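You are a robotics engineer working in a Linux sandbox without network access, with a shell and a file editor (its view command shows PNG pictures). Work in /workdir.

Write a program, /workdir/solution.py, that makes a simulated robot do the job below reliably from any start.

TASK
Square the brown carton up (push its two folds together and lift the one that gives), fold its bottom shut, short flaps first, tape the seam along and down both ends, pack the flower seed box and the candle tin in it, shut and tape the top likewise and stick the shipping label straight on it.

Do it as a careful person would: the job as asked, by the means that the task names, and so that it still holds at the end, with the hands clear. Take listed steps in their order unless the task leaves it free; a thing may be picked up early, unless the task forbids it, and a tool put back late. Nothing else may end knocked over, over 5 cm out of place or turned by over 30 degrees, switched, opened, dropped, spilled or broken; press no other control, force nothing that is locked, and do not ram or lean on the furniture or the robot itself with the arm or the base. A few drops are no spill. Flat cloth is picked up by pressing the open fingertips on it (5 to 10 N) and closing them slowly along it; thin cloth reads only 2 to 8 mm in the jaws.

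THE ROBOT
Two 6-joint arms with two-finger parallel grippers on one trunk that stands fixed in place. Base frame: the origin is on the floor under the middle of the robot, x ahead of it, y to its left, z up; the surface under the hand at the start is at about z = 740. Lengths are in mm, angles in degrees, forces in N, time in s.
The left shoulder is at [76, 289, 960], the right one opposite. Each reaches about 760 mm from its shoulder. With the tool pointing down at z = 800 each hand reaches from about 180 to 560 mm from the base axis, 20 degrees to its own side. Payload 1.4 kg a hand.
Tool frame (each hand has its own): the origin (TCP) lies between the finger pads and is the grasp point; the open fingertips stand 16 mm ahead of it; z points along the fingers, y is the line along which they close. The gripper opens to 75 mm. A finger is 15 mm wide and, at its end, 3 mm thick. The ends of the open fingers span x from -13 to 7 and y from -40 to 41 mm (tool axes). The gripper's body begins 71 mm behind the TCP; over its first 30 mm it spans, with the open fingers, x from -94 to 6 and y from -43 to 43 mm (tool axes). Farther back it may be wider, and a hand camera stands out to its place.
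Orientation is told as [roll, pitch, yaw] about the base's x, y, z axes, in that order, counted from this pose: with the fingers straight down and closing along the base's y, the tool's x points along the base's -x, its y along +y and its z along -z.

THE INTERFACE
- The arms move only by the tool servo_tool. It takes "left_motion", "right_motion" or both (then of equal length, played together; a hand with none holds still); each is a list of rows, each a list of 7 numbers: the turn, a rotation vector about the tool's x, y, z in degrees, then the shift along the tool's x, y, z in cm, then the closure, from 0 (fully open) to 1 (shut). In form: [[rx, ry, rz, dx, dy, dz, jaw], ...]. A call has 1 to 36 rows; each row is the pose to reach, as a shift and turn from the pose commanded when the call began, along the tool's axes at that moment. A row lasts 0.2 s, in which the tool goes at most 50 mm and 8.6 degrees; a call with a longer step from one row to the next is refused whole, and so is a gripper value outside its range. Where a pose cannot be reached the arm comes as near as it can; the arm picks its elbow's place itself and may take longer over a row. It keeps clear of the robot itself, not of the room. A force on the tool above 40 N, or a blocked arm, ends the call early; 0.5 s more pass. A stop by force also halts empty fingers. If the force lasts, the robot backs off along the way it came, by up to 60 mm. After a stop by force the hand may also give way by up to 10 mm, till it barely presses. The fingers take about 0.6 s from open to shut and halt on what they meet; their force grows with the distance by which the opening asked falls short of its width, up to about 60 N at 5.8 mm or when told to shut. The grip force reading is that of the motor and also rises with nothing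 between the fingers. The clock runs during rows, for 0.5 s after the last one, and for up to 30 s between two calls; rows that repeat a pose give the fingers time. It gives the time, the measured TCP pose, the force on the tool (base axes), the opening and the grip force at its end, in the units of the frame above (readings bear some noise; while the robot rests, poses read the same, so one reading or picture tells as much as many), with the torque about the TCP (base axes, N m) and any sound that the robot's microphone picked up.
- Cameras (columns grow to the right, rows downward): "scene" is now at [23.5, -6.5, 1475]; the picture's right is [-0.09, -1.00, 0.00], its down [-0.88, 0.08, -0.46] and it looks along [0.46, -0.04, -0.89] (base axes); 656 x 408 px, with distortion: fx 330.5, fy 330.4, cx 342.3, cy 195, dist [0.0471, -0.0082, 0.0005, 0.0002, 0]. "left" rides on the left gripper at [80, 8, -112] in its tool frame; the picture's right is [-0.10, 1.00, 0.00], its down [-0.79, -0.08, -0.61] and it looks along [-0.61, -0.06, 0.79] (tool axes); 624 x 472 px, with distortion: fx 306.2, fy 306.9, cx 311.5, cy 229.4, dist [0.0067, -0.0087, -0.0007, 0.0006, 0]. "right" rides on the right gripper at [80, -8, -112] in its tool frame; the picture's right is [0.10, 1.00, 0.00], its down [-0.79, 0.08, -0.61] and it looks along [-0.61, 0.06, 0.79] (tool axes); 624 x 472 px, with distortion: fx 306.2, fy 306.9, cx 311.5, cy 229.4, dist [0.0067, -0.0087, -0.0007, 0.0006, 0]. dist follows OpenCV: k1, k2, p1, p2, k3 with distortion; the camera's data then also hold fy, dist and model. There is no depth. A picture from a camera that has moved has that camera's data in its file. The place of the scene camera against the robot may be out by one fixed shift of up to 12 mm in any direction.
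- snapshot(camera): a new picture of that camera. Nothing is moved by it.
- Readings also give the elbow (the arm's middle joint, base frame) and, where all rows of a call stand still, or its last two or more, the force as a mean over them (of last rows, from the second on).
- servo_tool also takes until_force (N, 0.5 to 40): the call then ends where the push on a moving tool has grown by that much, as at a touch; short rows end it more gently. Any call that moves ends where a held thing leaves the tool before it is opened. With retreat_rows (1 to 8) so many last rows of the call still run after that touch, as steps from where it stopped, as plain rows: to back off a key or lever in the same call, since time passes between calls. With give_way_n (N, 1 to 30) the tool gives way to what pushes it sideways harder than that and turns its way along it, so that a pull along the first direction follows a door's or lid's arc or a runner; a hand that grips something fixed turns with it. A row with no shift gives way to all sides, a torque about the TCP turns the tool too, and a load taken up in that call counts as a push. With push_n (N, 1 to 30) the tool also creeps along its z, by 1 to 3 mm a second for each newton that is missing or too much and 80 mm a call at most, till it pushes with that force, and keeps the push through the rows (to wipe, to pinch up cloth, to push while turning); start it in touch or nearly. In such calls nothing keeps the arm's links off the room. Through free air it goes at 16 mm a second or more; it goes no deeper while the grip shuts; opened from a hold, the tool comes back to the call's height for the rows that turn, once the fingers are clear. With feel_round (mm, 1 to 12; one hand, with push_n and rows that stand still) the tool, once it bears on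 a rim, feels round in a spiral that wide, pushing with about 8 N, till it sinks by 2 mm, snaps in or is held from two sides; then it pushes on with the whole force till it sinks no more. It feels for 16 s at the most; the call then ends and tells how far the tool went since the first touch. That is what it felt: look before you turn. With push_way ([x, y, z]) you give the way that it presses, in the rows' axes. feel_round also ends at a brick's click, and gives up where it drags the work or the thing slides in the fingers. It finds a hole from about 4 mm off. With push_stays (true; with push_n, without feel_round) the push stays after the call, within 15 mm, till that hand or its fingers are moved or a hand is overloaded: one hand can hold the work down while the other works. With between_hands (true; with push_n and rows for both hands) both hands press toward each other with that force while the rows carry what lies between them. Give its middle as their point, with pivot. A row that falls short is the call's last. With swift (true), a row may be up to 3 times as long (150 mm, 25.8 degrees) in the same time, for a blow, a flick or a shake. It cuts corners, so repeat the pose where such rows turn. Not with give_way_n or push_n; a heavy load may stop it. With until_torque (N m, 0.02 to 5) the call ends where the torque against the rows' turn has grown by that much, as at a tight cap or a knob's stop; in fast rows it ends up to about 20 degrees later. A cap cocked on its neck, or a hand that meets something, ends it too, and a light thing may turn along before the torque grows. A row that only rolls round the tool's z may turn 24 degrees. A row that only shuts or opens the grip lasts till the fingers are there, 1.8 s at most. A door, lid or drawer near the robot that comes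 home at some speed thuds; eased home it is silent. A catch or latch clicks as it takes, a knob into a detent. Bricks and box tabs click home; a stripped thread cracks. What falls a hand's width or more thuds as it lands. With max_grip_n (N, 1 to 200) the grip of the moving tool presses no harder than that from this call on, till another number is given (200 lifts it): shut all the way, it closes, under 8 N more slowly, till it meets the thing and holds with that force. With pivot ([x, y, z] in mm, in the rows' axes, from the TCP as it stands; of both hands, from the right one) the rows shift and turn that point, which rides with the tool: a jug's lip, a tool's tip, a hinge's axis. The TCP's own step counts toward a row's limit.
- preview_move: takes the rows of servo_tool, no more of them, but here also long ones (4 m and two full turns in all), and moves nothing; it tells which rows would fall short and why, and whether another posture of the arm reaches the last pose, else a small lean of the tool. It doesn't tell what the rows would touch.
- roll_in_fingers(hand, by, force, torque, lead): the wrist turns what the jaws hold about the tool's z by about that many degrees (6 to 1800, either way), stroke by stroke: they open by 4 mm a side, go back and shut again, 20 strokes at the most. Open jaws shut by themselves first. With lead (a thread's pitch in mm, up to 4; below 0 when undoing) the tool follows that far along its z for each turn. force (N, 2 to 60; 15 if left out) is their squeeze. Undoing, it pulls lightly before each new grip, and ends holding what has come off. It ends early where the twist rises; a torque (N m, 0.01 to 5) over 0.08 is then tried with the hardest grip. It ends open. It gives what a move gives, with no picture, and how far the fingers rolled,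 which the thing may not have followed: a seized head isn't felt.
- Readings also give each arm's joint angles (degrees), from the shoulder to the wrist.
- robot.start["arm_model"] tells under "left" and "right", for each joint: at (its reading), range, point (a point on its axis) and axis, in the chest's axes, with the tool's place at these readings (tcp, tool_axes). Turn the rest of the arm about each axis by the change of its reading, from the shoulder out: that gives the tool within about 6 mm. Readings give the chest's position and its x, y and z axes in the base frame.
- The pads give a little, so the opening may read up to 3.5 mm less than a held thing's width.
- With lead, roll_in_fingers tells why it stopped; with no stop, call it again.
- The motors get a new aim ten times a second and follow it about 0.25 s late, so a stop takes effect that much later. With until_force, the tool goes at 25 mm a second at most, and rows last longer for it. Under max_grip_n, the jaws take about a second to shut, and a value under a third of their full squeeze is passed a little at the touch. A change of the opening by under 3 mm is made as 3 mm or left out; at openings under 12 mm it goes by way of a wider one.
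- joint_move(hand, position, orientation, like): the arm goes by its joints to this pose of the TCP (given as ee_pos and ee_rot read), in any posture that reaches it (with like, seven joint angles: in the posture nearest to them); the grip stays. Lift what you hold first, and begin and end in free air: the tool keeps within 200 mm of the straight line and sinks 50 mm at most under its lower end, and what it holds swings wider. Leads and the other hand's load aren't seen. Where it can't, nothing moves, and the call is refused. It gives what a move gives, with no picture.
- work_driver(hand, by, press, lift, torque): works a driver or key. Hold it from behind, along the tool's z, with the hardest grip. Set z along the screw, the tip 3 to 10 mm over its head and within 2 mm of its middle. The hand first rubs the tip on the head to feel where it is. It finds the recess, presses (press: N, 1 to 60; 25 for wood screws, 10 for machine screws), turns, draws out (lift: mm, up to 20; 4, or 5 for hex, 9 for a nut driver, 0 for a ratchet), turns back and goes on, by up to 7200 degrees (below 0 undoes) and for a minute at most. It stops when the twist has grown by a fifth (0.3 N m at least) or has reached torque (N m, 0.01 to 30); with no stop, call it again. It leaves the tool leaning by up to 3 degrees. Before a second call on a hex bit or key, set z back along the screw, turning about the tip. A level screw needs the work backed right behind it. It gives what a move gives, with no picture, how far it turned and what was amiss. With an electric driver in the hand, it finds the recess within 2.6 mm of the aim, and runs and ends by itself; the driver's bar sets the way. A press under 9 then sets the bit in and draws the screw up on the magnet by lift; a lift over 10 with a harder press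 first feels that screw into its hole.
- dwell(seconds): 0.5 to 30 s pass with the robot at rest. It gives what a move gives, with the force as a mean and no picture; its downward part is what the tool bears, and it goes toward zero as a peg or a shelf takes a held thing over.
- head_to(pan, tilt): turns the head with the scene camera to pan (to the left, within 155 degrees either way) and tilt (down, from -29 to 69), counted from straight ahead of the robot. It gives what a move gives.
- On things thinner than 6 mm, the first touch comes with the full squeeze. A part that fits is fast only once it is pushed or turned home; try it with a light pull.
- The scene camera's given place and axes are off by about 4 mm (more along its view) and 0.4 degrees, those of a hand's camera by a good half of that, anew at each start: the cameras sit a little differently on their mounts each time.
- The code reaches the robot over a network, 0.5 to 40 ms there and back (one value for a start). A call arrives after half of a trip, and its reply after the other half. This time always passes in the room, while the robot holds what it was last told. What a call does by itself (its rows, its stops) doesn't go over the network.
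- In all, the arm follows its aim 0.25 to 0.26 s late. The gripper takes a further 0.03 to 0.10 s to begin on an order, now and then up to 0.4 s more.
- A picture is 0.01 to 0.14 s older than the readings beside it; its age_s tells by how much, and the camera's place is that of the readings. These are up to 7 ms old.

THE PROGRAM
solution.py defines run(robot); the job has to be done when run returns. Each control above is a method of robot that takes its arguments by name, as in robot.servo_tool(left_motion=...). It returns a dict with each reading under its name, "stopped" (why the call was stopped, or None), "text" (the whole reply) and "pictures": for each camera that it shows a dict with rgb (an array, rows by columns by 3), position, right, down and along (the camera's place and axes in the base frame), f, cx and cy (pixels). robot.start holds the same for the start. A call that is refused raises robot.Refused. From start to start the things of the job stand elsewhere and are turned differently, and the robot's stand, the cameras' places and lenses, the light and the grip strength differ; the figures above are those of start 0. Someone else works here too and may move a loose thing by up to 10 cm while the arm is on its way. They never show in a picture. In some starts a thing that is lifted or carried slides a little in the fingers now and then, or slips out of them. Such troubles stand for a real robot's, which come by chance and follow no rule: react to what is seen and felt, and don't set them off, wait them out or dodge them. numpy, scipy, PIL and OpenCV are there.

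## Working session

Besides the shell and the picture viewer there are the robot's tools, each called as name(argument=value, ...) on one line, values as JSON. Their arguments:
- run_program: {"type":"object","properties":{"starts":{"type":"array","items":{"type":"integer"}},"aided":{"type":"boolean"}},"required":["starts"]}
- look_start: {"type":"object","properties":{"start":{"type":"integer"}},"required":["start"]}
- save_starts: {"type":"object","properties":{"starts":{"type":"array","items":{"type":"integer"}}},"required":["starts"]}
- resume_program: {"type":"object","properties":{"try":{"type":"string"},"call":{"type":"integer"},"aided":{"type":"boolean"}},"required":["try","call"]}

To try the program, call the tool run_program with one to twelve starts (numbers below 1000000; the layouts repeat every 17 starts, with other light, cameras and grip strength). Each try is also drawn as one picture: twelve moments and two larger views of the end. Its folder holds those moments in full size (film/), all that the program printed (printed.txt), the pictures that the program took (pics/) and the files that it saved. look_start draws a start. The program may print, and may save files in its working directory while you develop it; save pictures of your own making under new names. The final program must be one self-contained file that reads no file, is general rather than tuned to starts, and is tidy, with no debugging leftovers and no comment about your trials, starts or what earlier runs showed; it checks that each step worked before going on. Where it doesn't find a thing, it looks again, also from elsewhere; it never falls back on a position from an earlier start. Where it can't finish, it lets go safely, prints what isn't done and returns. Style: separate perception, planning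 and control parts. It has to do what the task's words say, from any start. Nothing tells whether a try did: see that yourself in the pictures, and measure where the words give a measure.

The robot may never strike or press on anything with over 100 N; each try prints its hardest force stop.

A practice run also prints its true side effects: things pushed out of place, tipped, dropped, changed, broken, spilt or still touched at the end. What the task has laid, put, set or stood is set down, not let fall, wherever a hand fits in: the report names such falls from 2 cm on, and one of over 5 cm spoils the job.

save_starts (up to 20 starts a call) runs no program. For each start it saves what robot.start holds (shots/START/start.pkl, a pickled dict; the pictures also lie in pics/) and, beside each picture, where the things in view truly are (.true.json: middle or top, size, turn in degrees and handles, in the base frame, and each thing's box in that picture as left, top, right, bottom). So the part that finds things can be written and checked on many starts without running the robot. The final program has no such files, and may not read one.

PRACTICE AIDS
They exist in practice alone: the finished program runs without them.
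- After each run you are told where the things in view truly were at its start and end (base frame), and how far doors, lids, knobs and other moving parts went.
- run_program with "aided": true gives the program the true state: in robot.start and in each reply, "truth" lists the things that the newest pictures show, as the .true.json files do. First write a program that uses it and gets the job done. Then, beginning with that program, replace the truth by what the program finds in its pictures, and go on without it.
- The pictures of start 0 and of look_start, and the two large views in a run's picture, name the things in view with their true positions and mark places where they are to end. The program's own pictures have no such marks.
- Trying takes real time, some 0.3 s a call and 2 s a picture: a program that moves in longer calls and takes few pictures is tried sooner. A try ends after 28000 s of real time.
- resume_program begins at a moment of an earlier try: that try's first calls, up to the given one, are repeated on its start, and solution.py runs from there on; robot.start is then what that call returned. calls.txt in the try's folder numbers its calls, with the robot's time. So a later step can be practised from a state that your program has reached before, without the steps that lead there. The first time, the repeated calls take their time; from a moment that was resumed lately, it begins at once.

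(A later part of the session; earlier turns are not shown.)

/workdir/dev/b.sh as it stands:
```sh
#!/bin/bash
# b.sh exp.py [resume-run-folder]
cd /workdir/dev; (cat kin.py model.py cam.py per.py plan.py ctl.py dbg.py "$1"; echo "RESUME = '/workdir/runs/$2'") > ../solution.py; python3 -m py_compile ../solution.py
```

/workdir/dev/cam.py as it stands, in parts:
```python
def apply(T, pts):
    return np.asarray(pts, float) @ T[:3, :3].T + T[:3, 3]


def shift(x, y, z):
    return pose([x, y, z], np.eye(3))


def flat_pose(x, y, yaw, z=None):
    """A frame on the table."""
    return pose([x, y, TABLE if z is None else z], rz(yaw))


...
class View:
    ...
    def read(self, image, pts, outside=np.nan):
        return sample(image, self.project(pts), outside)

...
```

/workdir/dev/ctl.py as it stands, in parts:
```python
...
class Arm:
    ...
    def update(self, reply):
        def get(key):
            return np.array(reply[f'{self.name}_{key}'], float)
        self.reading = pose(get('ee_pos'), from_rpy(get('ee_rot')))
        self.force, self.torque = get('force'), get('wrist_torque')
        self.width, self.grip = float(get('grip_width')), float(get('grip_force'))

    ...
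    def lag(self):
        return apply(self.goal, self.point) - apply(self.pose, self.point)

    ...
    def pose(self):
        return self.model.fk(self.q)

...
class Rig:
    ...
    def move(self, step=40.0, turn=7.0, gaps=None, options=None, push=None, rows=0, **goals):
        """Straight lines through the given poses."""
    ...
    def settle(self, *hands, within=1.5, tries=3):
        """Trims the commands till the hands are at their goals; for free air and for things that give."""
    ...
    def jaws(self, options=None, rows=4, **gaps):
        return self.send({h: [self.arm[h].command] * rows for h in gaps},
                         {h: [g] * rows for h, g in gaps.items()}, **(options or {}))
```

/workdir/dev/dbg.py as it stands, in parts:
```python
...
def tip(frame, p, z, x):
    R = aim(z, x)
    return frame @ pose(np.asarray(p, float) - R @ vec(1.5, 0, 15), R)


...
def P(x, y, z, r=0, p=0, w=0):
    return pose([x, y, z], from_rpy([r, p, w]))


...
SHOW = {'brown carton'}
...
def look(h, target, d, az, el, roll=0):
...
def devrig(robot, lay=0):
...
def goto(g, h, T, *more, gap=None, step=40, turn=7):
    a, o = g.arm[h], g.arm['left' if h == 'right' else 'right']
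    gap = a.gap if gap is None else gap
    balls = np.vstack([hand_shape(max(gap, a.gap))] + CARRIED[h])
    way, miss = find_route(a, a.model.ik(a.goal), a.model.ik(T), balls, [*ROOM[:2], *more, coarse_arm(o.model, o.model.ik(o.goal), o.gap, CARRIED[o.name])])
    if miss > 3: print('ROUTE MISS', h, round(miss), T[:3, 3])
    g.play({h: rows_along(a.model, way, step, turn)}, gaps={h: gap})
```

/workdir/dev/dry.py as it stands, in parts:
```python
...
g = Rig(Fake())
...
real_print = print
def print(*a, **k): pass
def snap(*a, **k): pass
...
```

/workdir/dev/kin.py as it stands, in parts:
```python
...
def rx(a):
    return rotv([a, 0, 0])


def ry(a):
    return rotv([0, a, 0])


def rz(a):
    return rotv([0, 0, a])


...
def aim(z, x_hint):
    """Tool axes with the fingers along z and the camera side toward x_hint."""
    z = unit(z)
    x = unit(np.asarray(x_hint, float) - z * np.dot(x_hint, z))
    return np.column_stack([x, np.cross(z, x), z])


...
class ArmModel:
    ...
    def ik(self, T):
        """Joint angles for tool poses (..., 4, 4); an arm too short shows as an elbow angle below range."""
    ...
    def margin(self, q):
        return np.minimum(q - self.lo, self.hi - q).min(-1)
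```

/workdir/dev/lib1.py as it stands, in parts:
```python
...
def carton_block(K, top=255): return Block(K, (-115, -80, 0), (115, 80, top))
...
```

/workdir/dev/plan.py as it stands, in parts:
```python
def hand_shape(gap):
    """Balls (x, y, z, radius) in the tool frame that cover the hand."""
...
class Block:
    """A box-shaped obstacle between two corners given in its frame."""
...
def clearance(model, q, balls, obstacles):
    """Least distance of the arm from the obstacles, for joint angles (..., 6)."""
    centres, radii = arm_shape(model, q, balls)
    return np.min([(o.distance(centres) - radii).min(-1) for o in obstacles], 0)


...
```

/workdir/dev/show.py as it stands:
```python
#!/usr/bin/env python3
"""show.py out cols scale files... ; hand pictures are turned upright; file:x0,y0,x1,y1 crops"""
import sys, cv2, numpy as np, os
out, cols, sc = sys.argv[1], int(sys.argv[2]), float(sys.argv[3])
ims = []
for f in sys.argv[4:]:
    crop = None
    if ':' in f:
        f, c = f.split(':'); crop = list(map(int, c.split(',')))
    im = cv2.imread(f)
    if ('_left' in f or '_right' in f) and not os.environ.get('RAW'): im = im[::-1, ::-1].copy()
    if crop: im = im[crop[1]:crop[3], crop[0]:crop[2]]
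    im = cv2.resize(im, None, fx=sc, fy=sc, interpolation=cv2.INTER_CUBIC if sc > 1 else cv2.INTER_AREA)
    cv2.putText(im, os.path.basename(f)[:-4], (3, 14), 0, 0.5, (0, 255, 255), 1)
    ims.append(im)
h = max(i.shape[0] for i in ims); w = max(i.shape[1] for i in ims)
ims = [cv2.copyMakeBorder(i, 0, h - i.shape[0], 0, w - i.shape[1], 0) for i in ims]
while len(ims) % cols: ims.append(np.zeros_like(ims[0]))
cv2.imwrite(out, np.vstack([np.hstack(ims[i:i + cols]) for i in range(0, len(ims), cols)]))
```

```bash
cd /workdir/dev; cat > /tmp/s.py <<'E'
ML = g.left.model
def walls(K): return [Block(K, (-112, s*74.5, 0), (112, s*78.5, 180)) for s in (1,-1)] + [Block(K, (s*109.5, -78, 0), (s*113.5, 78, 180)) for s in (1,-1)]
def T_(K, u, v, z, a, b): return K @ pose((u, v, z), rx(b) @ ry(-a) @ aim(-Z, -X))
for cx, cy in ((410,-130),(400,-100),(430,-130)):
  K = flat_pose(cx, cy, -90); W = walls(K)
  for name, gap, end in (('box', 48, (22, 38, 43, 12, 13)), ('tin', 61, (25, -14, 45, 15, 2))):
    balls = hand_shape(gap)
    out = []
    for z in (235, 200, 160, 120, 80, 45):
        G = np.array(np.meshgrid(np.arange(0, 70, 4), np.arange(-24, 50, 4), np.arange(5, 40, 4), np.arange(-8, 26, 4))).reshape(4, -1).T
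        Rs = {(a, b): rx(b) @ ry(-a) @ aim(-Z, -X) for a, b in set(map(tuple, G[:, 2:]))}
        T = np.array([pose((u, v, z), Rs[a, b]) for u, v, a, b in G]); T = K @ T
        q = ML.ik(T); m = ML.margin(q); ok = m > 7
        c = clearance(ML, q[ok], balls, W) if ok.any() else np.zeros(0)
        if z == 45:
            for v in (-22, -14, -6, 30, 38, 46):
                k = np.abs(G[ok][:, 1] - v) <= 2; i = c[k].argmax(); out.append(f'\n      v{v}: {G[ok][k][i]} c{c[k][i]:.0f}')
        else:
            cost = -np.minimum(c, 14) + 0.03 * np.abs(G[ok] - (end[0], end[1], end[3], end[4])).sum(1); i = cost.argmin(); out.append(f'{z}:{G[ok][i]} c{c[i]:.0f}')
    real_print(cx, cy, name, *out[:5], *(out[5:8] if name == 'tin' else out[8:]))
E
python3 dry.py lib1.py "$(cat /tmp/s.py)"
```

```text
410 -130 box 235:[20 36 33 12] c42 200:[20 36 25 16] c15 160:[20 32 17 20] c15 120:[ 8 28  9 24] c14 80:[64 16 37 12] c14 
      v30: [52 32 29 20] c10 
      v38: [48 36 25 20] c7 
      v46: [44 44 17 20] c4
410 -130 tin 235:[ 24 -16  25  12] c36 200:[ 24 -16  21  12] c18 160:[ 24 -12  29   0] c14 120:[60  4 33  4] c15 80:[64  0 37  0] c14 
      v-22: [ 52 -20  33  -8] c4 
      v-14: [ 64 -12  37  -8] c11 
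      v-6: [56 -4 33 -4] c12
400 -100 box 235:[20 36 25 12] c42 200:[20 36 13 20] c16 160:[24 32 13 16] c15 120:[20 28  9 16] c14 80:[64 16 37 12] c14 
      v30: [52 32 29 20] c10 
      v38: [20 36  5 16] c8 
      v46: [60 44 13 20] c2
400 -100 tin 235:[ 24 -16  17  16] c42 200:[ 24 -20  21   4] c21 160:[ 24 -12  21   0] c16 120:[28  4 17  4] c14 80:[64  0 37  0] c14 
      v-22: [ 40 -20  21  -8] c4 
      v-14: [ 56 -12  33  -8] c12 
      v-6: [56 -4 33 -4] c12
430 -130 box 235:[20 32 29 20] c47 200:[20 36 25 20] c16 160:[20 32 17 24] c15 120:[60 20 33 12] c14 80:[64 16 37 12] c14 
      v30: [52 32 29 20] c10 
      v38: [56 36 25 16] c8 
      v46: [44 44 21 20] c4
430 -130 tin 235:[ 24 -16  25  16] c35 200:[ 24 -20  29   4] c14 160:[20 -8 29  4] c15 120:[64  4 37  4] c15 80:[64  0 37  0] c14 
      v-22: [ 56 -20  37  -8] c3 
      v-14: [ 60 -12  37  -8] c8 
      v-6: [64 -4 37 -4] c13
```

```bash
cd /workdir/dev; cat >> lib1.py <<'E'
def inside(K, u, v, z, a, b): return K @ pose((u, v, z), rx(b) @ ry(-a) @ aim(-Z, -X))
def pick(g, F, a, z, gap, force, *blocks):
    T = inside(F, 0, 0, z, a, 0)
    goto(g, 'left', shift(0, 0, 70) @ T, *blocks, gap=gap); g.settle('left')
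    g.move(left=T, step=15); g.settle('left', tries=1)
    g.jaws(left=0, rows=6, options=dict(max_grip_n=force)); print('picked', g.left.width, g.left.grip)
    g.move(left=shift(0, 0, 80) @ T, step=15); print(g.left.lag, g.left.force)
def put_in(g, K, way, width):
    goto(g, 'left', inside(K, *way[0]), carton_block(K, 180)); g.settle('left')
    for w in way[1:]:
        g.move(left=inside(K, *w), step=10, turn=3); print(w, g.left.lag, g.left.force, end=''); snap(g)
    snap(g, 'left')
    g.jaws(left=width + 7); g.move(left=[inside(K, *w) for w in way[-2::-1]], step=12, turn=3); snap(g, 'left'); snap(g)
E
cat > exp28.py <<'E'
def run(robot):
    g = devrig(robot, 15); SHOW.update(('flower seed box', 'candle tin'))
    K = flat_pose(415, -134, -89)
    goto(g, 'right', P(260, -480, 1000, 0, -5, -40), carton_block(K, 180))
    pick(g, flat_pose(374, 279, -20), 10, 33, 70, 10, carton_block(K, 180))
    put_in(g, K, [(25, 20, 240, 24, 18), (25, 20, 170, 20, 16), (24, 20, 110, 12, 16), (22, 24, 75, 10, 17), (22, 38, 43, 10, 20)], 42)
    pick(g, flat_pose(447, 159, -25), 20, 35, 75, 15, carton_block(K, 180))
    put_in(g, K, [(35, 0, 240, 30, 12), (35, 0, 170, 28, 6), (38, 0, 110, 24, 2), (38, -6, 85, 22, 0), (36, -16, 43, 20, -2)], 55)
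E
cat lib1.py exp28.py > /tmp/e.py; ./b.sh /tmp/e.py 057_start15; python3 dry.py ../../tmp/e.py 'devrig = lambda *a: g; snap = lambda *a: show(); run(None)' | grep l; tail -2 ../runs/057*/calls.txt
```

```text
 r 12 q[-42.   4.  95.  76.  90.  -2.] at[ 260. -480. 1000.] l 5 q[ 54.  74.   7.  74.  91. -38.] at[ 435. -159.  910.]
 l 0 q[ 55.  82.   2.  76.  96. -37.] at[ 435. -158.  850.]
 l 1 q[ 55.  83.   3.  76.  97. -37.] at[ 436. -157.  841.]
 l 2 q[ 55.  86.   4.  71.  99. -37.] at[ 443. -156.  807.]
 l 0 q[ 53.  69.   2.  79.  90. -39.] at[ 435. -159.  980.]
 l 7 q[ 52.  72.   9.  73.  78. -36.] at[ 416. -169.  910.]
 l 3 q[ 52.  80.   5.  74.  77. -35.] at[ 416. -172.  850.]
 l 2 q[ 52.  83.   4.  75.  77. -35.] at[ 410. -172.  825.]
 l 2 q[ 52.  84.   4.  74.  77. -35.] at[ 408. -172.  817.]
 l 2 q[ 52.  83.   4.  75.  77. -35.] at[ 410. -172.  825.]
468 374.3 s servo_tool
469 374.4 s snapshot
```

```bash
cd /workdir/dev; python3 - <<'E'
s=open('exp28.py').read()
s=s.replace("""    goto(g, 'right', P(260""","""    to = flat_pose(385, -70, -90)
    def at(F, up): return F @ pose((111.5, 0, 104 + 54 + up), ry(88) @ aim(X, -Y))
    goto(g, 'right', at(K, 50), carton_block(K, 180), gap=35); g.settle('right'); g.move(right=at(K, 0), step=15); g.jaws(right=0, rows=5, options=dict(max_grip_n=15))
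    g.move(right=at(to, 1), step=10); g.jaws(right=25); g.move(right=at(to, 50), step=20); K = to; snap(g)
    goto(g, 'right', P(260""")
open('exp28.py','w').write(s)
E
cat lib1.py exp28.py > /tmp/e.py; ./b.sh /tmp/e.py 057_start15; python3 dry.py ../../tmp/e.py 'devrig = lambda *a: g; snap = lambda *a: show(); run(None)' | grep q | cut -c1-110
```

```text
 r 11 q[ 9. 30. 73. 77. 92.  8.] at[ 417. -245.  948.]
 r 12 q[-42.   4.  95.  76.  90.  -2.] at[ 260. -480. 1000.] l 25 q[ 15.  12. 102.  63.  89.  10.] at[338. 216
 l 40 q[ 54.  52.  61.  48.  95. -39.] at[405. -94. 850.]
 l 41 q[ 54.  52.  62.  47.  96. -39.] at[406. -94. 841.]
 l 46 q[ 54.  56.  64.  42.  98. -39.] at[412. -92. 807.]
 l 33 q[ 51.  38.  57.  55.  88. -42.] at[405. -95. 980.]
 l 35 q[ 51.  36.  61.  53.  80. -39.] at[ 385. -105.  980.]
 l 41 q[ 50.  42.  66.  47.  77. -38.] at[ 385. -105.  901.]
 l 41 q[ 50.  53.  62.  47.  76. -37.] at[ 379. -108.  825.]
 l 41 q[ 51.  54.  63.  47.  76. -37.] at[ 377. -108.  817.]
 l 35 q[ 51.  36.  61.  53.  80. -39.] at[ 385. -105.  980.]
```

resume_program(try="057_start15", call=469, aided=true)

```text
start 15: the program ran to its end; ended at 455 s after 99 calls; force stops 0; side effects: none; picture: runs/058_start15/film.png
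truly, at the start (base frame, mm): brown carton middle [369.0, -47.0, 742.0], turned -66.0 degrees; flower seed box middle [374.0, 279.0, 760.0], turned -20.0 degrees; brown carton inside top [329.0, -65.0, 818.0], turned -66.0 degrees; candle tin middle [447.0, 159.0, 761.0], turned -176.0 degrees; shipping label middle [537.0, 191.0, 815.0], turned -100.0 degrees; brown carton left bottom flap middle [277.0, -50.0, 748.0], turned to 0.0 degrees (shut 90.0, open 0.0); brown carton front bottom flap middle [288.0, -84.0, 742.0], turned to 0.0 degrees (shut 90.0, open 0.0); brown carton left wall middle [355.0, -15.0, 748.0], turned to 2.0 degrees (shut 90.0, open 0.0); brown carton left top flap middle [432.0, 20.0, 748.0], turned to 0.0 degrees (shut 90.0, open 0.0); brown carton back bottom flap middle [350.0, -220.0, 751.0], turned to 0.0 degrees (shut 90.0, open 0.0); brown carton front top flap middle [450.0, -10.0, 742.0], turned to 0.0 degrees (shut 90.0, open 0.0); brown carton back wall middle [431.0, -183.0, 751.0], turned to 178.0 degrees (shut 90.0, open 0.0); brown carton back top flap middle [512.0, -147.0, 751.0], turned to 0.0 degrees (shut 90.0, open 0.0); spare tape roll middle [385.0, 405.0, 764.0], turned -90.0 degrees; label feeder middle [563.0, 186.0, 777.0], turned -100.0 degrees; spare printer roll middle [605.0, 375.0, 780.0], turned -90.0 degrees
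truly, at the end (base frame, mm): brown carton middle [461.0, -72.0, 792.0], turned -93.0 degrees; flower seed box middle [423.0, -92.0, 766.0], turned -89.0 degrees; candle tin middle [453.0, 164.0, 761.0], turned -176.0 degrees; brown carton right top flap middle [378.0, -182.0, 877.0], turned to 1.0 degrees (shut 90.0, open 0.0); brown carton back top flap middle [308.0, -70.0, 881.0], turned to 1.0 degrees (shut 90.0, open 0.0); brown carton front top flap middle [461.0, -72.0, 881.0], turned to 0.5 degrees (shut 90.0, open 0.0); brown carton left top flap middle [391.0, 40.0, 877.0], turned to 0.5 degrees (shut 90.0, open 0.0); brown carton right wall middle [378.0, -183.0, 792.0], turned to 87.5 degrees (shut 90.0, open 0.0); brown carton back wall middle [308.0, -70.0, 792.0], turned to 92.5 degrees (shut 90.0, open 0.0); brown carton right bottom flap middle [379.0, -144.0, 746.0], turned to 89.9 degrees (shut 90.0, open 0.0); brown carton left wall middle [391.0, 41.0, 792.0], turned to 87.5 degrees (shut 90.0, open 0.0); brown carton back bottom flap middle [346.0, -72.0, 742.0], turned to 90.2 degrees (shut 90.0, open 0.0); brown carton front bottom flap middle [423.0, -70.0, 742.0], turned to 90.2 degrees (shut 90.0, open 0.0); brown carton left bottom flap middle [390.0, 3.0, 746.0], turned to 89.9 degrees (shut 90.0, open 0.0); green tape gun middle [461.0, -526.0, 769.0], turned -12.0 degrees; leaflet middle [709.0, -204.0, 873.0], turned -88.0 degrees
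truly, parts that move: brown carton left bottom flap turns from 90 (shut) to 0 (open) degrees: 0 at the start, 0 to 89.9 on the way, 89.9 at the end; brown carton front bottom flap turns from 90 (shut) to 0 (open) degrees: 0 at the start, 0 to 90.3 on the way, 90.2 at the end; brown carton left wall turns from 90 (shut) to 0 (open) degrees: 2 at the start, 2 to 87.5 on the way, 87.5 at the end; brown carton left top flap turns from 90 (shut) to 0 (open) degrees: 0 at the start, 0 to 0.5 on the way, 0.5 at the end; brown carton back bottom flap turns from 90 (shut) to 0 (open) degrees: 0 at the start, 0 to 90.3 on the way, 90.2 at the end; brown carton front top flap turns from 90 (shut) to 0 (open) degrees: 0 at the start, 0 to 0.5 on the way, 0.5 at the end; brown carton back wall turns from 90 (shut) to 0 (open) degrees: 178 at the start, 92.5 to 178 on the way, 92.5 at the end; brown carton back top flap turns from 90 (shut) to 0 (open) degrees: 0 at the start, 0 to 1 on the way, 1 at the end
  [] BB=90 FB=90 LB=90 Lw=88 RB=90 box [374, 279, 760] y-20 t0; carton [470, -72, 792] y-94 t90; tin [447, 159, 761] y-176 t0;
picked 41.2 12.7
[-0.4 -0.9 -0.1] [ 0.1  0.4 -1.9]
(25, 20, 170, 20, 16) [ 2.3 -2.4  1.4] [-0.2  0.5 -0.8]  [] BB=90 FB=90 LB=90 Lw=88 RB=90 box [402, -95, 895] y-93 t18; carton [470, -72, 792] y-94 t90; tin [447, 159, 761] y-176 t0;
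(24, 20, 110, 12, 16) [-0.1 -1.2 -1.3] [-1.2  2.5 -1.4]  [] BB=90 FB=90 LB=90 Lw=88 RB=90 box [405, -93, 837] y-91 t16; carton [470, -72, 792] y-94 t90;
(22, 24, 75, 10, 17) [ 2.1 -2.9  1.7] [ 0.7 -1.2 -1. ]  [] BB=90 FB=90 LB=90 Lw=88 RB=90 box [407, -89, 799] y-90 t16; carton [470, -72, 792] y-94 t90;
(22, 38, 43, 10, 20) [ 1.1 -0.1 -3.3] [-0.7  0.1  2.5]  [] BB=90 FB=90 LB=90 Lw=88 RB=90 box [421, -94, 773] y-91 t20; carton [470, -72, 792] y-94 t90; tin [447, 159, 761] y-176 t0;
  [] BB=90 FB=90 LB=90 Lw=88 RB=90 box [430, -92, 766] y-90 t4; carton [470, -72, 792] y-94 t90; tin [447, 159, 761] y-176 t0;
picked 0.0 17.8
[-0.7 -3.1 19. ] [-0.2  0.  -0.4]
(35, 0, 170, 28, 6) [ 3.  -0.8  1. ] [-0.8  0.4  0.5]  [] BB=90 FB=90 LB=90 Lw=88 RB=90 box [430, -92, 766] y-90 t4; carton [470, -72, 792] y-94 t90; tin [453, 164, 761] y-176 t0;
(38, 0, 110, 24, 2) [ 1.1  2.7 -3.1] [-0.5  0.4 -0.3]  [] BB=90 FB=90 LB=90 Lw=88 RB=90 box [430, -92, 766] y-90 t4; carton [470, -72, 792] y-94 t90; tin [453, 164, 761] y-176 t0;
(38, -6, 85, 22, 0) [ 1.9  1.4 -2.4] [0.3 1.1 0.3]  [] BB=90 FB=90 LB=90 Lw=88 RB=90 box [430, -92, 766] y-90 t4; carton [470, -72, 792] y-94 t90;
(36, -16, 43, 20, -2) [ 2.6  0.  -2. ] [-0.1 -0.5  1.1]  [] BB=90 FB=90 LB=90 Lw=88 RB=90 box [430, -92, 766] y-90 t4; carton [470, -72, 792] y-94 t90;
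  [] BB=90 FB=90 LB=90 Lw=88 RB=90 box [423, -92, 766] y-89 t4; carton [461, -72, 792] y-93 t90; tin [453, 164, 761] y-176 t0;
```

```bash
cd /workdir; python3 - <<'E'
import pickle,numpy as np
np.set_printoptions(precision=1,suppress=True,linewidth=200)
S=pickle.load(open('runs/058_start15/states.pkl','rb'))
for t,d in S:
    if 418<t<438: a=d['left']; print(round(t),a['goal'][:3,3],a['reading'][:3,3],a['force'],a['trim'],a['gap'])
E
ls runs/058*/pics | grep left.png | tr '\n' ' '; python3 dev/show.py tmp/a.png 2 1 $(ls runs/058*/pics/*left.png | tail -4 | sed -n '1p;4p')
```

```text
420 [405. -95. 980.] [ 401.3 -100.5  990.7] [-1.4  0.6 -1.4] [-0.2 -0.5 -0.1 -0.2  0.   0.1] 49
424 [447. 159. 845.] [446.7 153.4 850.5] [ 0.5 -0.3  0.6] [-0.2 -0.5 -0.1 -0.2  0.   0.1] 75
425 [447. 159. 845.] [447.3 153.2 849.2] [-1.3 -0.5 -0.4] [-0.2 -0.1 -0.3 -0.3 -0.2 -0.2] 75
426 [447. 159. 775.] [449.4 153.5 815.5] [-10.2   0.8  22.9] [-0.2 -0.1 -0.3 -0.3 -0.2 -0.2] 75
427 [447. 159. 775.] [448.1 154.4 810.2] [-15.3   1.4  30.6] [-0.5  2.5  1.  -2.5 -1.4 -0.3] 75
434 [447. 159. 775.] [453.9 168.7 797.4] [-8.4  4.4 23.1] [-0.5  2.5  1.  -2.5 -1.4 -0.3] 0
435 [447. 159. 855.] [448.4 155.9 839.1] [-0.2  0.  -0.4] [-0.5  2.5  1.  -2.5 -1.4 -0.3] 0
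570_left.png 575_left.png 610_left.png 615_left.png 
```

View /workdir/tmp/a.png

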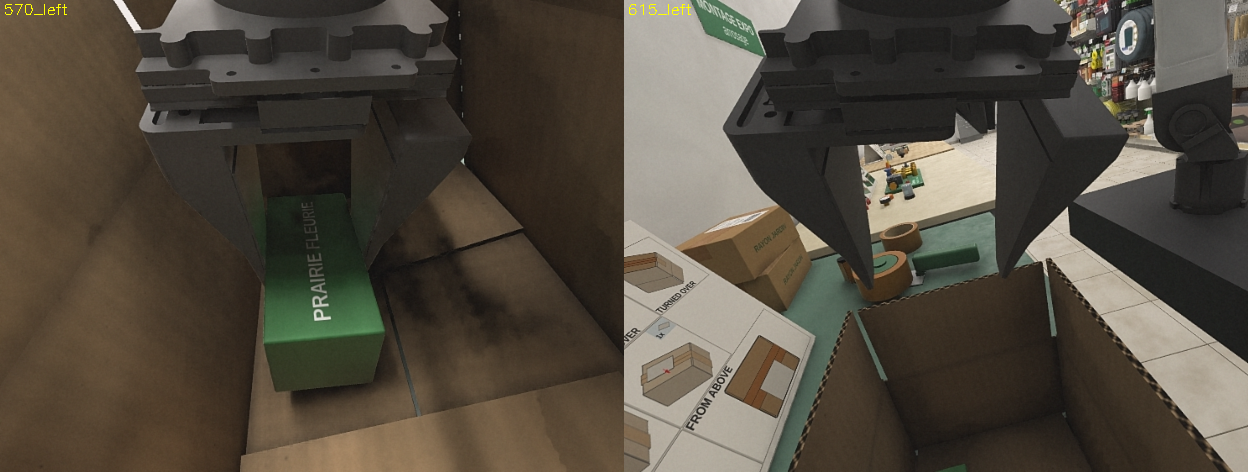

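```bash
cd /workdir/dev
cat > exp29.py <<'E'
def run(robot):
    g = devrig(robot, 15); SHOW.clear(); SHOW.add('shipping label')
    K = flat_pose(419, -128.5, 0); top = 179
    F = flat_pose(537, 191, -10, 815) @ shift(-57, 0, 0)
    def at(F, x, z, p=16): return F @ pose((x, 0, z), ry(p) @ aim(X, Y))
    def lab(tag, cam='left'):
        r = g.robot.snapshot(camera=cam); print(tag, g.left.lag.round(), g.left.force.round(), g.left.width, [(t['centre'], t['yaw'], t['tilt']) for t in r['truth'] if t['name'] == 'shipping label'], g.sounds)
    goto(g, 'right', look('right', apply(K, (0, 30, top)), 330, -110, 35), carton_block(K, 180), gap=75)
    goto(g, 'left', at(F, -45, 25, 22), carton_block(K, 180), gap=26); g.move(left=at(F, -28, 3)); g.settle('left'); lab('before')
    g.move(left=at(F, 0, 2), step=8); lab('around')
    g.jaws(left=0, rows=6, options=dict(max_grip_n=15)); lab('pinched')
    for x, z in ((-5, 6), (-20, 10), (-50, 14), (-100, 20), (-120, 60)):
        g.move(left=at(F, x, z), step=6); lab((x, z))
    snap(g)
    L = K @ shift(-57, 32, top)
    goto(g, 'left', at(L, 0, 70, 25), carton_block(K, 200), step=20, turn=4); g.settle('left'); lab('over'); lab('', 'right')
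    for z in (40, 25, 12, 7):
        g.move(left=at(L, 0, z, 30), step=6); lab(z, 'right')
    lab('down')
E
cat lib1.py exp29.py > /tmp/e.py; ./b.sh /tmp/e.py 056_start15; sed 's/^        r = g.robot.snapshot(camera=cam); print(tag.*/        show(tag)/' /tmp/e.py > /tmp/f.py; python3 dry.py ../../tmp/f.py 'devrig = lambda *a: g; run(None)' | grep q | cut -c1-150
```

```text
before r 9 q[  8.   7.  86.  79.  75. -55.] at[ 364. -249. 1025.] l -7 q[ 26.  49. 153. -95. 105. -86.] at[453. 206. 818.]
around l -6 q[ 25.  48. 152. -94. 105. -86.] at[460. 205. 818.]
(-5, 6) l -1 q[ 24.  47. 149. -89. 104. -86.] at[476. 202. 821.]
(-20, 10) l -4 q[ 25.  46. 152. -92. 105. -86.] at[461. 204. 825.]
(-50, 14) l -10 q[ 27.  46. 159. -98. 106. -85.] at[432. 210. 829.]
(-100, 20) l -24 q[  32.   50.  169. -112.  111.  -84.] at[382. 218. 835.]
(-120, 60) l -23 q[  32.   48.  170. -111.  111.  -84.] at[380. 219. 840.]
over l -8 q[ 34.  27. 175. -96. 116. -82.] at[373. 222. 887.]
40 l 30 q[ 71.  37.  79.  30. 148. -38.] at[362. -97. 983.]
25 l 33 q[ 70.  39.  79.  31. 145. -36.] at[362. -96. 954.]
12 l 33 q[ 70.  40.  81.  29. 145. -36.] at[362. -96. 940.]
7 l 33 q[ 70.  41.  83.  26. 145. -36.] at[362. -96. 926.]
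```

```bash
cd /workdir/dev; python3 - <<'E'
s=open('exp29.py').read()
s=s.replace("p=16","p=27").replace("at(F, -45, 25, 22)","at(F, -35, 30, 34)").replace("at(F, -28, 3)","at(F, -24, 6, 30)").replace("at(F, 0, 2)","at(F, 0, 4)")
s=s.replace("""((-5, 6), (-20, 10), (-50, 14), (-100, 20), (-120, 60)):
        g.move(left=at(F, x, z), step=6)""","""((-5, 10), (-15, 20), (-30, 40), (-45, 70), (-50, 130)):
        g.move(left=at(F, x, z, 30), step=6)""").replace("at(L, 0, 70, 25)","at(L, 0, 80, 30)").replace("(40, 25, 12, 7)","(55, 40, 25, 12, 7)")
open('exp29.py','w').write(s)
E
cat lib1.py exp29.py > /tmp/e.py; ./b.sh /tmp/e.py 056_start15; sed 's/^        r = g.robot.snapshot(camera=cam); print(tag.*/        show(tag)/' /tmp/e.py > /tmp/f.py; python3 dry.py ../../tmp/f.py 'devrig = lambda *a: g; run(None)' | grep q | cut -c1-150 | head -8
```

```text
before r 9 q[  8.   7.  86.  79.  75. -55.] at[ 364. -249. 1025.] l 24 q[ 17.   9. 101.  64.  90.  13.] at[336. 204. 950.]
around l 24 q[ 24.  35. 146. -64. 102. -84.] at[481. 201. 819.]
(-5, 10) l 28 q[ 24.  33. 146. -60. 102. -83.] at[478. 201. 822.]
(-15, 20) l 26 q[ 24.  27. 149. -55. 102. -83.] at[466. 204. 835.]
(-30, 40) l 23 q[ 25.  19. 152. -51. 103. -82.] at[451. 206. 855.]
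(-45, 70) l 21 q[ 26.   8. 154. -41. 104. -82.] at[437. 209. 885.]
(-50, 130) l 21 q[ 26.   6. 154. -39. 104. -82.] at[436. 209. 890.]
over l 26 q[ 28.  -5. 149. -18. 106. -79.] at[425. 204. 928.]
```

resume_program(try="056_start15", call=385, aided=true)

```text
start 15: the program ran to its end; ended at 351 s after 53 calls; force stops 0; side effects: wo label is still touched; picture: runs/059_start15/film.png
truly, at the start (base frame, mm): brown carton middle [369.0, -47.0, 742.0], turned -66.0 degrees; flower seed box middle [374.0, 279.0, 760.0], turned -20.0 degrees; brown carton inside top [329.0, -65.0, 818.0], turned -66.0 degrees; candle tin middle [447.0, 159.0, 761.0], turned -176.0 degrees; shipping label middle [537.0, 191.0, 815.0], turned -100.0 degrees; brown carton left bottom flap middle [277.0, -50.0, 748.0], turned to 0.0 degrees (shut 90.0, open 0.0); brown carton front bottom flap middle [288.0, -84.0, 742.0], turned to 0.0 degrees (shut 90.0, open 0.0); brown carton left wall middle [355.0, -15.0, 748.0], turned to 2.0 degrees (shut 90.0, open 0.0); brown carton left top flap middle [432.0, 20.0, 748.0], turned to 0.0 degrees (shut 90.0, open 0.0); brown carton back bottom flap middle [350.0, -220.0, 751.0], turned to 0.0 degrees (shut 90.0, open 0.0); brown carton front top flap middle [450.0, -10.0, 742.0], turned to 0.0 degrees (shut 90.0, open 0.0); brown carton back wall middle [431.0, -183.0, 751.0], turned to 178.0 degrees (shut 90.0, open 0.0); brown carton back top flap middle [512.0, -147.0, 751.0], turned to 0.0 degrees (shut 90.0, open 0.0); spare tape roll middle [385.0, 405.0, 764.0], turned -90.0 degrees; label feeder middle [563.0, 186.0, 777.0], turned -100.0 degrees; spare printer roll middle [605.0, 375.0, 780.0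], turned -90.0 degrees
truly, at the end (base frame, mm): brown carton middle [424.0, -73.0, 866.0], turned 177.0 degrees; flower seed box middle [374.0, 279.0, 760.0], turned -20.0 degrees; brown carton inside top [420.0, -150.0, 911.0], turned 177.0 degrees; candle tin middle [447.0, 159.0, 761.0], turned -176.0 degrees; shipping label middle [411.0, -88.0, 928.0], turned -90.0 degrees; brown carton right bottom flap middle [343.0, -148.0, 913.0], turned to 90.0 degrees (shut 90.0, open 0.0); brown carton front bottom flap middle [422.0, -112.0, 917.0], turned to 90.3 degrees (shut 90.0, open 0.0); brown carton right wall middle [305.0, -144.0, 866.0], turned to 87.5 degrees (shut 90.0, open 0.0); brown carton back bottom flap middle [412.0, -188.0, 917.0], turned to 90.3 degrees (shut 90.0, open 0.0); brown carton left bottom flap middle [491.0, -152.0, 913.0], turned to 90.0 degrees (shut 90.0, open 0.0); brown carton back wall middle [410.0, -226.0, 866.0], turned to 92.5 degrees (shut 90.0, open 0.0); brown carton right top flap middle [305.0, -144.0, 782.0], turned to -0.0 degrees (shut 90.0, open 0.0); brown carton front top flap middle [424.0, -74.0, 778.0], turned to 0.4 degrees (shut 90.0, open 0.0); brown carton left wall middle [529.0, -156.0, 866.0], turned to 87.5 degrees (shut 90.0, open 0.0); brown carton back top flap middle [410.0, -226.0, 778.0], turned to 1.2 degrees (shut 90.0, open 0.0); leaflet middle [709.0, -204.0, 873.0], turned -88.0 degrees
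truly, parts that move: brown carton left bottom flap turns from 90 (shut) to 0 (open) degrees: 0 at the start, 0 to 90 on the way, 90 at the end; brown carton front bottom flap turns from 90 (shut) to 0 (open) degrees: 0 at the start, 0 to 90.3 on the way, 90.3 at the end; brown carton left wall turns from 90 (shut) to 0 (open) degrees: 2 at the start, 2 to 87.5 on the way, 87.5 at the end; brown carton left top flap turns from 90 (shut) to 0 (open) degrees: 0 at the start, 0 to 0 on the way, 0 at the end; brown carton back bottom flap turns from 90 (shut) to 0 (open) degrees: 0 at the start, 0 to 90.3 on the way, 90.3 at the end; brown carton front top flap turns from 90 (shut) to 0 (open) degrees: 0 at the start, 0 to 0.5 on the way, 0.4 at the end; brown carton back wall turns from 90 (shut) to 0 (open) degrees: 178 at the start, 92.5 to 178 on the way, 92.5 at the end; brown carton back top flap turns from 90 (shut) to 0 (open) degrees: 0 at the start, 0 to 1.2 on the way, 1.2 at the end
before [-0.  1.  0.] [ 0. -0. -1.] 26.4 [([537.0, 191.0, 815.0], -100.0, 0)] []
around [-0.  1. -1.] [-1.  0.  1.] 26.4 [([537.0, 191.0, 815.0], -100.0, 0)] []
pinched [ -4.   2. -10.] [-2.  0.  2.] 0.3 [([539.0, 191.0, 823.0], -100.0, 0)] []
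(-5, 10) [-3.  2. -6.] [-2. -0.  0.] 0.3 [([533.0, 192.0, 824.0], -100.0, 0)] []
(-15, 20) [ 0.  0. -3.] [ 1. -1. -1.] 0.3 [([520.0, 197.0, 828.0], -100.0, 10)] []
(-30, 40) [ 2. -1.  0.] [-0.  1. -1.] 0.3 [([502.0, 201.0, 836.0], -100.0, 22)] []
(-45, 70) [ 1. -1.  0.] [ 1. -1. -1.] 0.3 [([479.0, 206.0, 851.0], -100.0, 43)] []
(-50, 130) [-0. -1. -2.] [ 0.  0. -1.] 0.3 [([474.0, 207.0, 915.0], -100.0, 42)] []
  [] BB=90 FB=90 Lw=88 RB=90 label [474, 207, 914] y-100 t42;
over [ 0. -0. -1.] [-0.  3.  1.] 0.3 [([400.0, -88.0, 964.0], -90.0, 42)] []
 [ 0. -0. -1.] [-0.  3.  1.] 0.3 [([399.0, -88.0, 963.0], -90.0, 43)] []
55 [ 1. -1. -1.] [0. 0. 0.] 0.3 [([405.0, -88.0, 946.0], -90.0, 30)] []
40 [1. 0. 0.] [ 0. -1.  0.] 0.3 [([408.0, -89.0, 938.0], -90.0, 20)] []
25 [ 1.  0. -0.] [-0.  1.  1.] 0.3 [([410.0, -88.0, 931.0], -90.0, 5)] []
12 [-0. -1. -7.] [-1. -1.  2.] 0.3 [([411.0, -88.0, 928.0], -90.0, 0)] []
7 [ -1.  -1. -12.] [-1.  1.  2.] 0.3 [([411.0, -88.0, 928.0], -90.0, 0)] []
down [ -1.  -1. -12.] [-1.  1.  2.] 0.3 [([411.0, -88.0, 928.0], -90.0, 0)] []
```

```bash
cd /workdir; ls runs/059*/pics | grep png | tr '\n' ' '; D=$(ls -d runs/059*); L=($(ls $D/pics/*left.png)); R=($(ls $D/pics/*right.png)); python3 dev/show.py tmp/a.png 3 0.8 ${L[1]} ${L[3]} ${L[7]} ${L[8]} ${R[0]} ${R[-1]}
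```

```text
427_scene.png 438_left.png 441_left.png 444_left.png 447_left.png 451_left.png 454_left.png 457_left.png 460_left.png 461_scene.png 464_left.png 465_right.png 468_right.png 471_right.png 474_right.png 477_right.png 480_right.png 481_left.png 
```

View /workdir/tmp/a.png

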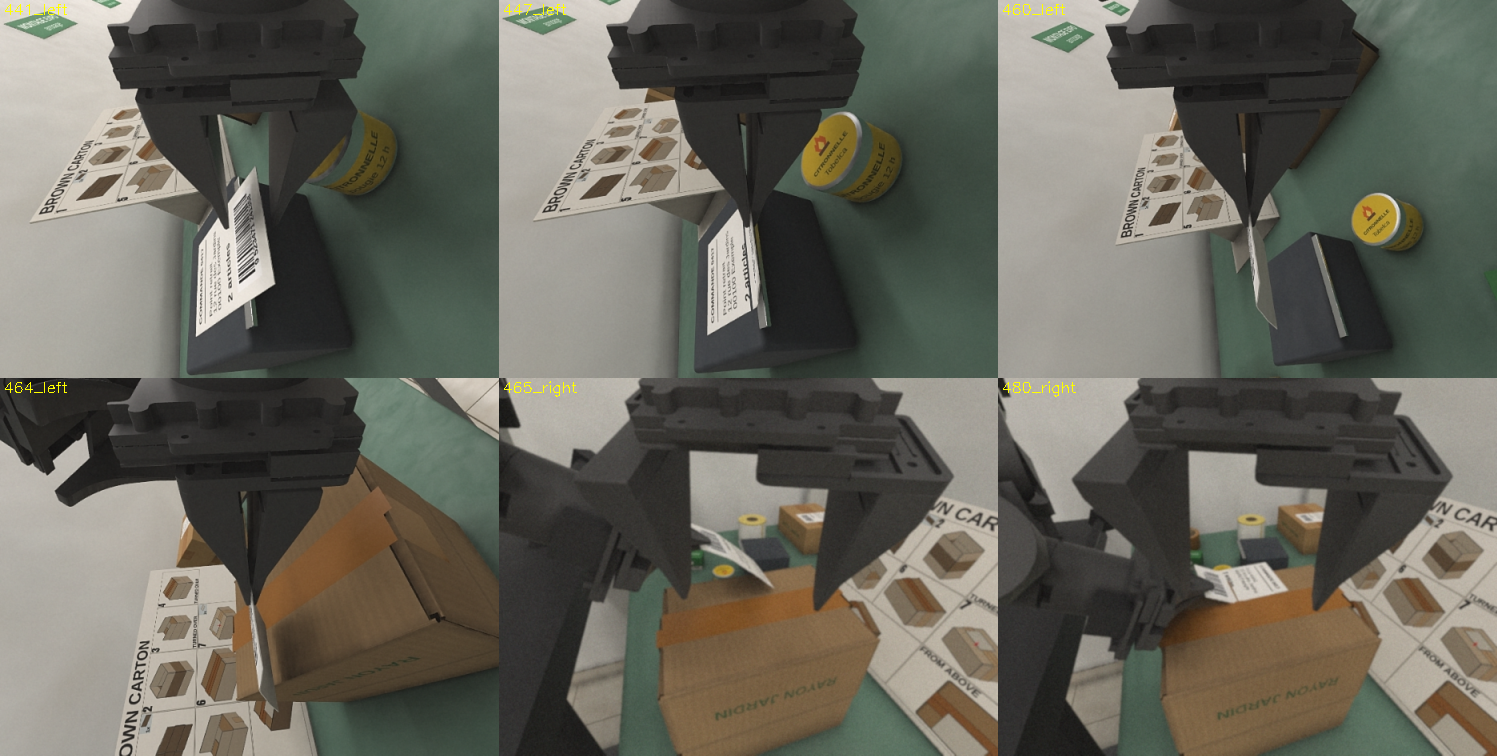

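```bash
cd /workdir/dev
cat > exp30.py <<'E'
def run(robot):
    g = devrig(robot, 15); SHOW.clear(); SHOW.add('shipping label')
    top = 179
    def at(F, x, z, p=30): return F @ pose((x, 0, z), ry(p) @ aim(X, Y))
    def lab(tag, cam='scene'):
        r = g.robot.snapshot(camera=cam); print(tag, g.left.lag.round(), g.left.force.round(), g.right.lag.round(), g.right.force.round(), g.left.width, [(t['centre'], t['yaw'], t['tilt']) for t in r['truth'] if t['name'] == 'shipping label'], g.sounds)
    K = flat_pose(419, -128.5, 0); L = K @ shift(-57, 32, top); M = flat_pose(415, -92, 0, 919)
    def dab(x, z): return tip(M, (x, 0, z), rz(70) @ ry(62) @ X, -Z)
    g.move(left=at(L, 0, 17))
    goto(g, 'right', dab(35, 40), carton_block(K, 185), gap=0); g.settle('right')
    g.move(right=dab(35, 0), step=10); g.move(right=dab(35, 0), rows=3, push=dict(right=-5 * Z)); lab('pressed')
    g.jaws(left=14); lab('open', 'left')
    for x, z in ((-10, 16), (-20, 15), (-35, 18), (-45, 60)):
        g.move(left=at(L, x, z), step=5); lab((x, z), 'left')
    goto(g, 'left', look('left', apply(M, (0, 0, 0)), 260, 110, 40), carton_block(K, 200), gap=75); lab('look', 'left')
    for x in (10, -10, -30, -48, 50):
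        g.move(right=g.right.goal, rows=2, push=dict(right=0 * Z)); g.move(right=[shift(0, 0, 22) @ g.right.goal, dab(x, 22), dab(x, 0)], step=12)
        g.move(right=dab(x, 0), rows=3, push=dict(right=-5 * Z)); lab(x, 'left')
    g.move(right=dab(50, 60), push=dict(right=0 * Z)); lab('end', 'left')
E
cat lib1.py exp30.py > /tmp/e.py; ./b.sh /tmp/e.py 059_start15; sed 's/^        r = g.robot.snapshot(camera=cam); print(tag.*/        show(tag)/' /tmp/e.py > /tmp/f.py; python3 dry.py ../../tmp/f.py 'devrig = lambda *a: g; run(None)' | grep q | cut -c1-150 | sed -n '1p;7,9p'; tail -1 ../runs/059*/calls.txt
```

```text
pressed l 18 q[24. 11. 97. 70. 94. 19.] at[323. 180. 958.] r 18 q[  2.   5. 103.  70.  88.  -4.] at[ 318. -288.  961.]
10 r 34 q[ 24.  25.  80.  54.  70. -43.] at[448. -97. 955.]
-10 r 36 q[ 25.  20.  88.  52.  71. -41.] at[423. -97. 955.]
-30 r 38 q[ 27.  16.  93.  50.  71. -40.] at[403. -97. 955.]
438 351.0 s snapshot
```

resume_program(try="059_start15", call=438, aided=true)

```text
start 15: the program ran to its end; ended at 386 s after 71 calls; force stops 0; side effects: none; picture: runs/060_start15/film.png
truly, at the start (base frame, mm): brown carton middle [369.0, -47.0, 742.0], turned -66.0 degrees; flower seed box middle [374.0, 279.0, 760.0], turned -20.0 degrees; brown carton inside top [329.0, -65.0, 818.0], turned -66.0 degrees; candle tin middle [447.0, 159.0, 761.0], turned -176.0 degrees; shipping label middle [537.0, 191.0, 815.0], turned -100.0 degrees; brown carton left bottom flap middle [277.0, -50.0, 748.0], turned to 0.0 degrees (shut 90.0, open 0.0); brown carton front bottom flap middle [288.0, -84.0, 742.0], turned to 0.0 degrees (shut 90.0, open 0.0); brown carton left wall middle [355.0, -15.0, 748.0], turned to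 2.0 degrees (shut 90.0, open 0.0); brown carton left top flap middle [432.0, 20.0, 748.0], turned to 0.0 degrees (shut 90.0, open 0.0); brown carton back bottom flap middle [350.0, -220.0, 751.0], turned to 0.0 degrees (shut 90.0, open 0.0); brown carton front top flap middle [450.0, -10.0, 742.0], turned to 0.0 degrees (shut 90.0, open 0.0); brown carton back wall middle [431.0, -183.0, 751.0], turned to 178.0 degrees (shut 90.0, open 0.0); brown carton back top flap middle [512.0, -147.0, 751.0], turned to 0.0 degrees (shut 90.0, open 0.0); spare tape roll middle [385.0, 405.0, 764.0], turned -90.0 degrees; label feeder middle [563.0, 186.0, 777.0], turned -100.0 degrees; spare printer roll middle [605.0, 375.0, 780.0], turned -90.0 degrees
truly, at the end (base frame, mm): brown carton middle [423.0, -72.0, 866.0], turned 177.0 degrees; flower seed box middle [374.0, 279.0, 760.0], turned -20.0 degrees; brown carton inside top [419.0, -148.0, 911.0], turned 177.0 degrees; candle tin middle [447.0, 159.0, 761.0], turned -176.0 degrees; shipping label middle [407.0, -87.0, 920.0], turned -90.0 degrees; brown carton front bottom flap middle [421.0, -110.0, 917.0], turned to 90.3 degrees (shut 90.0, open 0.0); brown carton left bottom flap middle [490.0, -150.0, 913.0], turned to 90.0 degrees (shut 90.0, open 0.0); brown carton back bottom flap middle [411.0, -187.0, 917.0], turned to 90.2 degrees (shut 90.0, open 0.0); brown carton right bottom flap middle [342.0, -146.0, 913.0], turned to 90.0 degrees (shut 90.0, open 0.0); brown carton left wall middle [528.0, -154.0, 866.0], turned to 87.5 degrees (shut 90.0, open 0.0); brown carton back wall middle [409.0, -225.0, 866.0], turned to 92.5 degrees (shut 90.0, open 0.0); brown carton right wall middle [304.0, -143.0,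 866.0], turned to 87.5 degrees (shut 90.0, open 0.0); brown carton front top flap middle [423.0, -72.0, 778.0], turned to 0.7 degrees (shut 90.0, open 0.0); brown carton right top flap middle [304.0, -143.0, 782.0], turned to -0.0 degrees (shut 90.0, open 0.0); leaflet middle [709.0, -204.0, 873.0], turned -88.0 degrees; label feeder middle [563.0, 186.0, 777.0], turned -100.0 degrees
truly, parts that move: brown carton left bottom flap turns from 90 (shut) to 0 (open) degrees: 0 at the start, 0 to 90 on the way, 90 at the end; brown carton front bottom flap turns from 90 (shut) to 0 (open) degrees: 0 at the start, 0 to 90.3 on the way, 90.3 at the end; brown carton left wall turns from 90 (shut) to 0 (open) degrees: 2 at the start, 2 to 87.5 on the way, 87.5 at the end; brown carton left top flap turns from 90 (shut) to 0 (open) degrees: 0 at the start, 0 to 0 on the way, 0 at the end; brown carton back bottom flap turns from 90 (shut) to 0 (open) degrees: 0 at the start, 0 to 90.3 on the way, 90.2 at the end; brown carton front top flap turns from 90 (shut) to 0 (open) degrees: 0 at the start, 0 to 0.7 on the way, 0.7 at the end; brown carton back wall turns from 90 (shut) to 0 (open) degrees: 178 at the start, 92.5 to 178 on the way, 92.5 at the end; brown carton back top flap turns from 90 (shut) to 0 (open) degrees: 0 at the start, 0 to 0 on the way, 0 at the end
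2.] [ 0.  1. -1.] [4. 1. 2.] [ 1. -0.  5.] 14.5 [([407.0, -87.0, 920.0], -90.0, 0)] []
SHORT left hand would fall short: row 14 (row 14: the arm would meet the other arm; short by 24.0 mm and 3.0 degrees; no clear posture reaches the last pose from here; it does with the tool turned by [-13.0
look [ -1. -19.  10.] [-3.  1. -1.] [4. 1. 2.] [0. 2. 5.] 74.6 [([407.0, -87.0, 920.0], -90.0, 0)] []
SHORT right hand would fall short: row 3, 4, 5, 6, 7 (row 3: the arm would meet the other arm; short by 8.0 mm and 0.0 degrees; no clear posture reaches the last pose from here; it does with the tool turned
SHORT right hand would fall short: row 1, 2, 3 (row 1: the arm would meet the other arm; short by 3.0 mm and 1.0 degrees; no clear posture reaches the last pose from here; it does with the tool turned by [4
10 [ -1. -18.   9.] [-2.  1.  0.] [-25.   2. -21.] [ 2.  1. -2.] 74.6 [([407.0, -87.0, 920.0], -90.0, 0)] []
SHORT right hand would fall short: row 1, 2, 3, 4, 5, 6 (row 1: the arm would meet the other arm; short by 12.0 mm and 1.0 degrees; no clear posture reaches the last pose from here; it does with the tool tu
-10 [ -4. -14.   4.] [-0.  1.  2.] [-48.   7. -33.] [ 1. -0. -2.] 74.6 [([407.0, -87.0, 920.0], -90.0, 0)] []
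SHORT right hand would fall short: row 1, 2, 3, 4, 5, 6 (row 1: the arm would meet the other arm; short by 24.0 mm and 2.0 degrees; no clear posture reaches the last pose from here; it does with the tool tu
-30 [ -4. -13.   3.] [-1.  2.  1.] [-68.   7. -35.] [ 3. -0. -1.] 74.6 [([407.0, -87.0, 920.0], -90.0, 0)] []
SHORT right hand would fall short: row 1, 2, 3, 4, 5, 6 (row 1: the arm would meet the other arm; short by 25.0 mm and 2.0 degrees; no clear posture reaches the last pose from here; it does with the tool tu
-48 [ -4. -13.   3.] [-1.  1.  2.] [-86.   7. -35.] [-0. -1. -2.] 74.6 [([407.0, -87.0, 920.0], -90.0, 0)] []
SHORT right hand would fall short: row 1, 2, 3, 4, 5, 6, 7, 8, 9, 10, 11, 12, 13 (row 1: the arm would meet the other arm; short by 24.0 mm and 2.0 degrees; no clear posture reaches the last pose from here;
50 [ -4. -13.   3.] [-1.  0.  3.] [ 12.   7. -35.] [ 3.  0. -1.] 74.6 [([407.0, -87.0, 920.0], -90.0, 0)] []
SHORT right hand would fall short: row 1, 2, 3 (row 1: the arm would meet the other arm; short by 4.0 mm and 0.0 degrees; no clear posture reaches the last pose from here; it does with the tool turned by [2
end [ -3. -12.   0.] [-1.  1.  4.] [17. 11. 21.] [ 2. -0. -4.] 74.6 [([407.0, -87.0, 920.0], -90.0, 0)] []
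```

```bash
cd /workdir; head -5 runs/060*/printed.txt | cut -c1-140; D=$(ls -d runs/060*); L=($(ls $D/pics/*left.png | tail -12)); python3 dev/show.py tmp/a.png 3 0.8 ${L[0]} ${L[3]} ${L[5]}
```

```text
pressed [ 1. -1. -3.] [ 1.  0. -2.] [4. 1. 2.] [0. 0. 6.] 0.3 [([410.0, -87.0, 928.0], -90.0, 0)] []
open [-0. -2. -5.] [0. 1. 1.] [4. 1. 2.] [0. 0. 4.] 14.5 [([409.0, -87.0, 926.0], -90.0, 0)] []
(-10, 16) [-2. -3. -3.] [ 1. -2.  0.] [4. 1. 2.] [-0. -0.  5.] 14.5 [([408.0, -87.0, 923.0], -90.0, 0)] []
(-20, 15) [-1. -2. -3.] [ 0. -2.  0.] [4. 1. 2.] [ 1. -0.  5.] 14.5 [([407.0, -87.0, 920.0], -90.0, 0)] []
(-35, 18) [-1. -3. -1.] [-0. -2. -0.] [4. 1. 2.] [-0. -1.  4.] 14.5 [([407.0, -87.0, 920.0], -90.0, 0)] []
```

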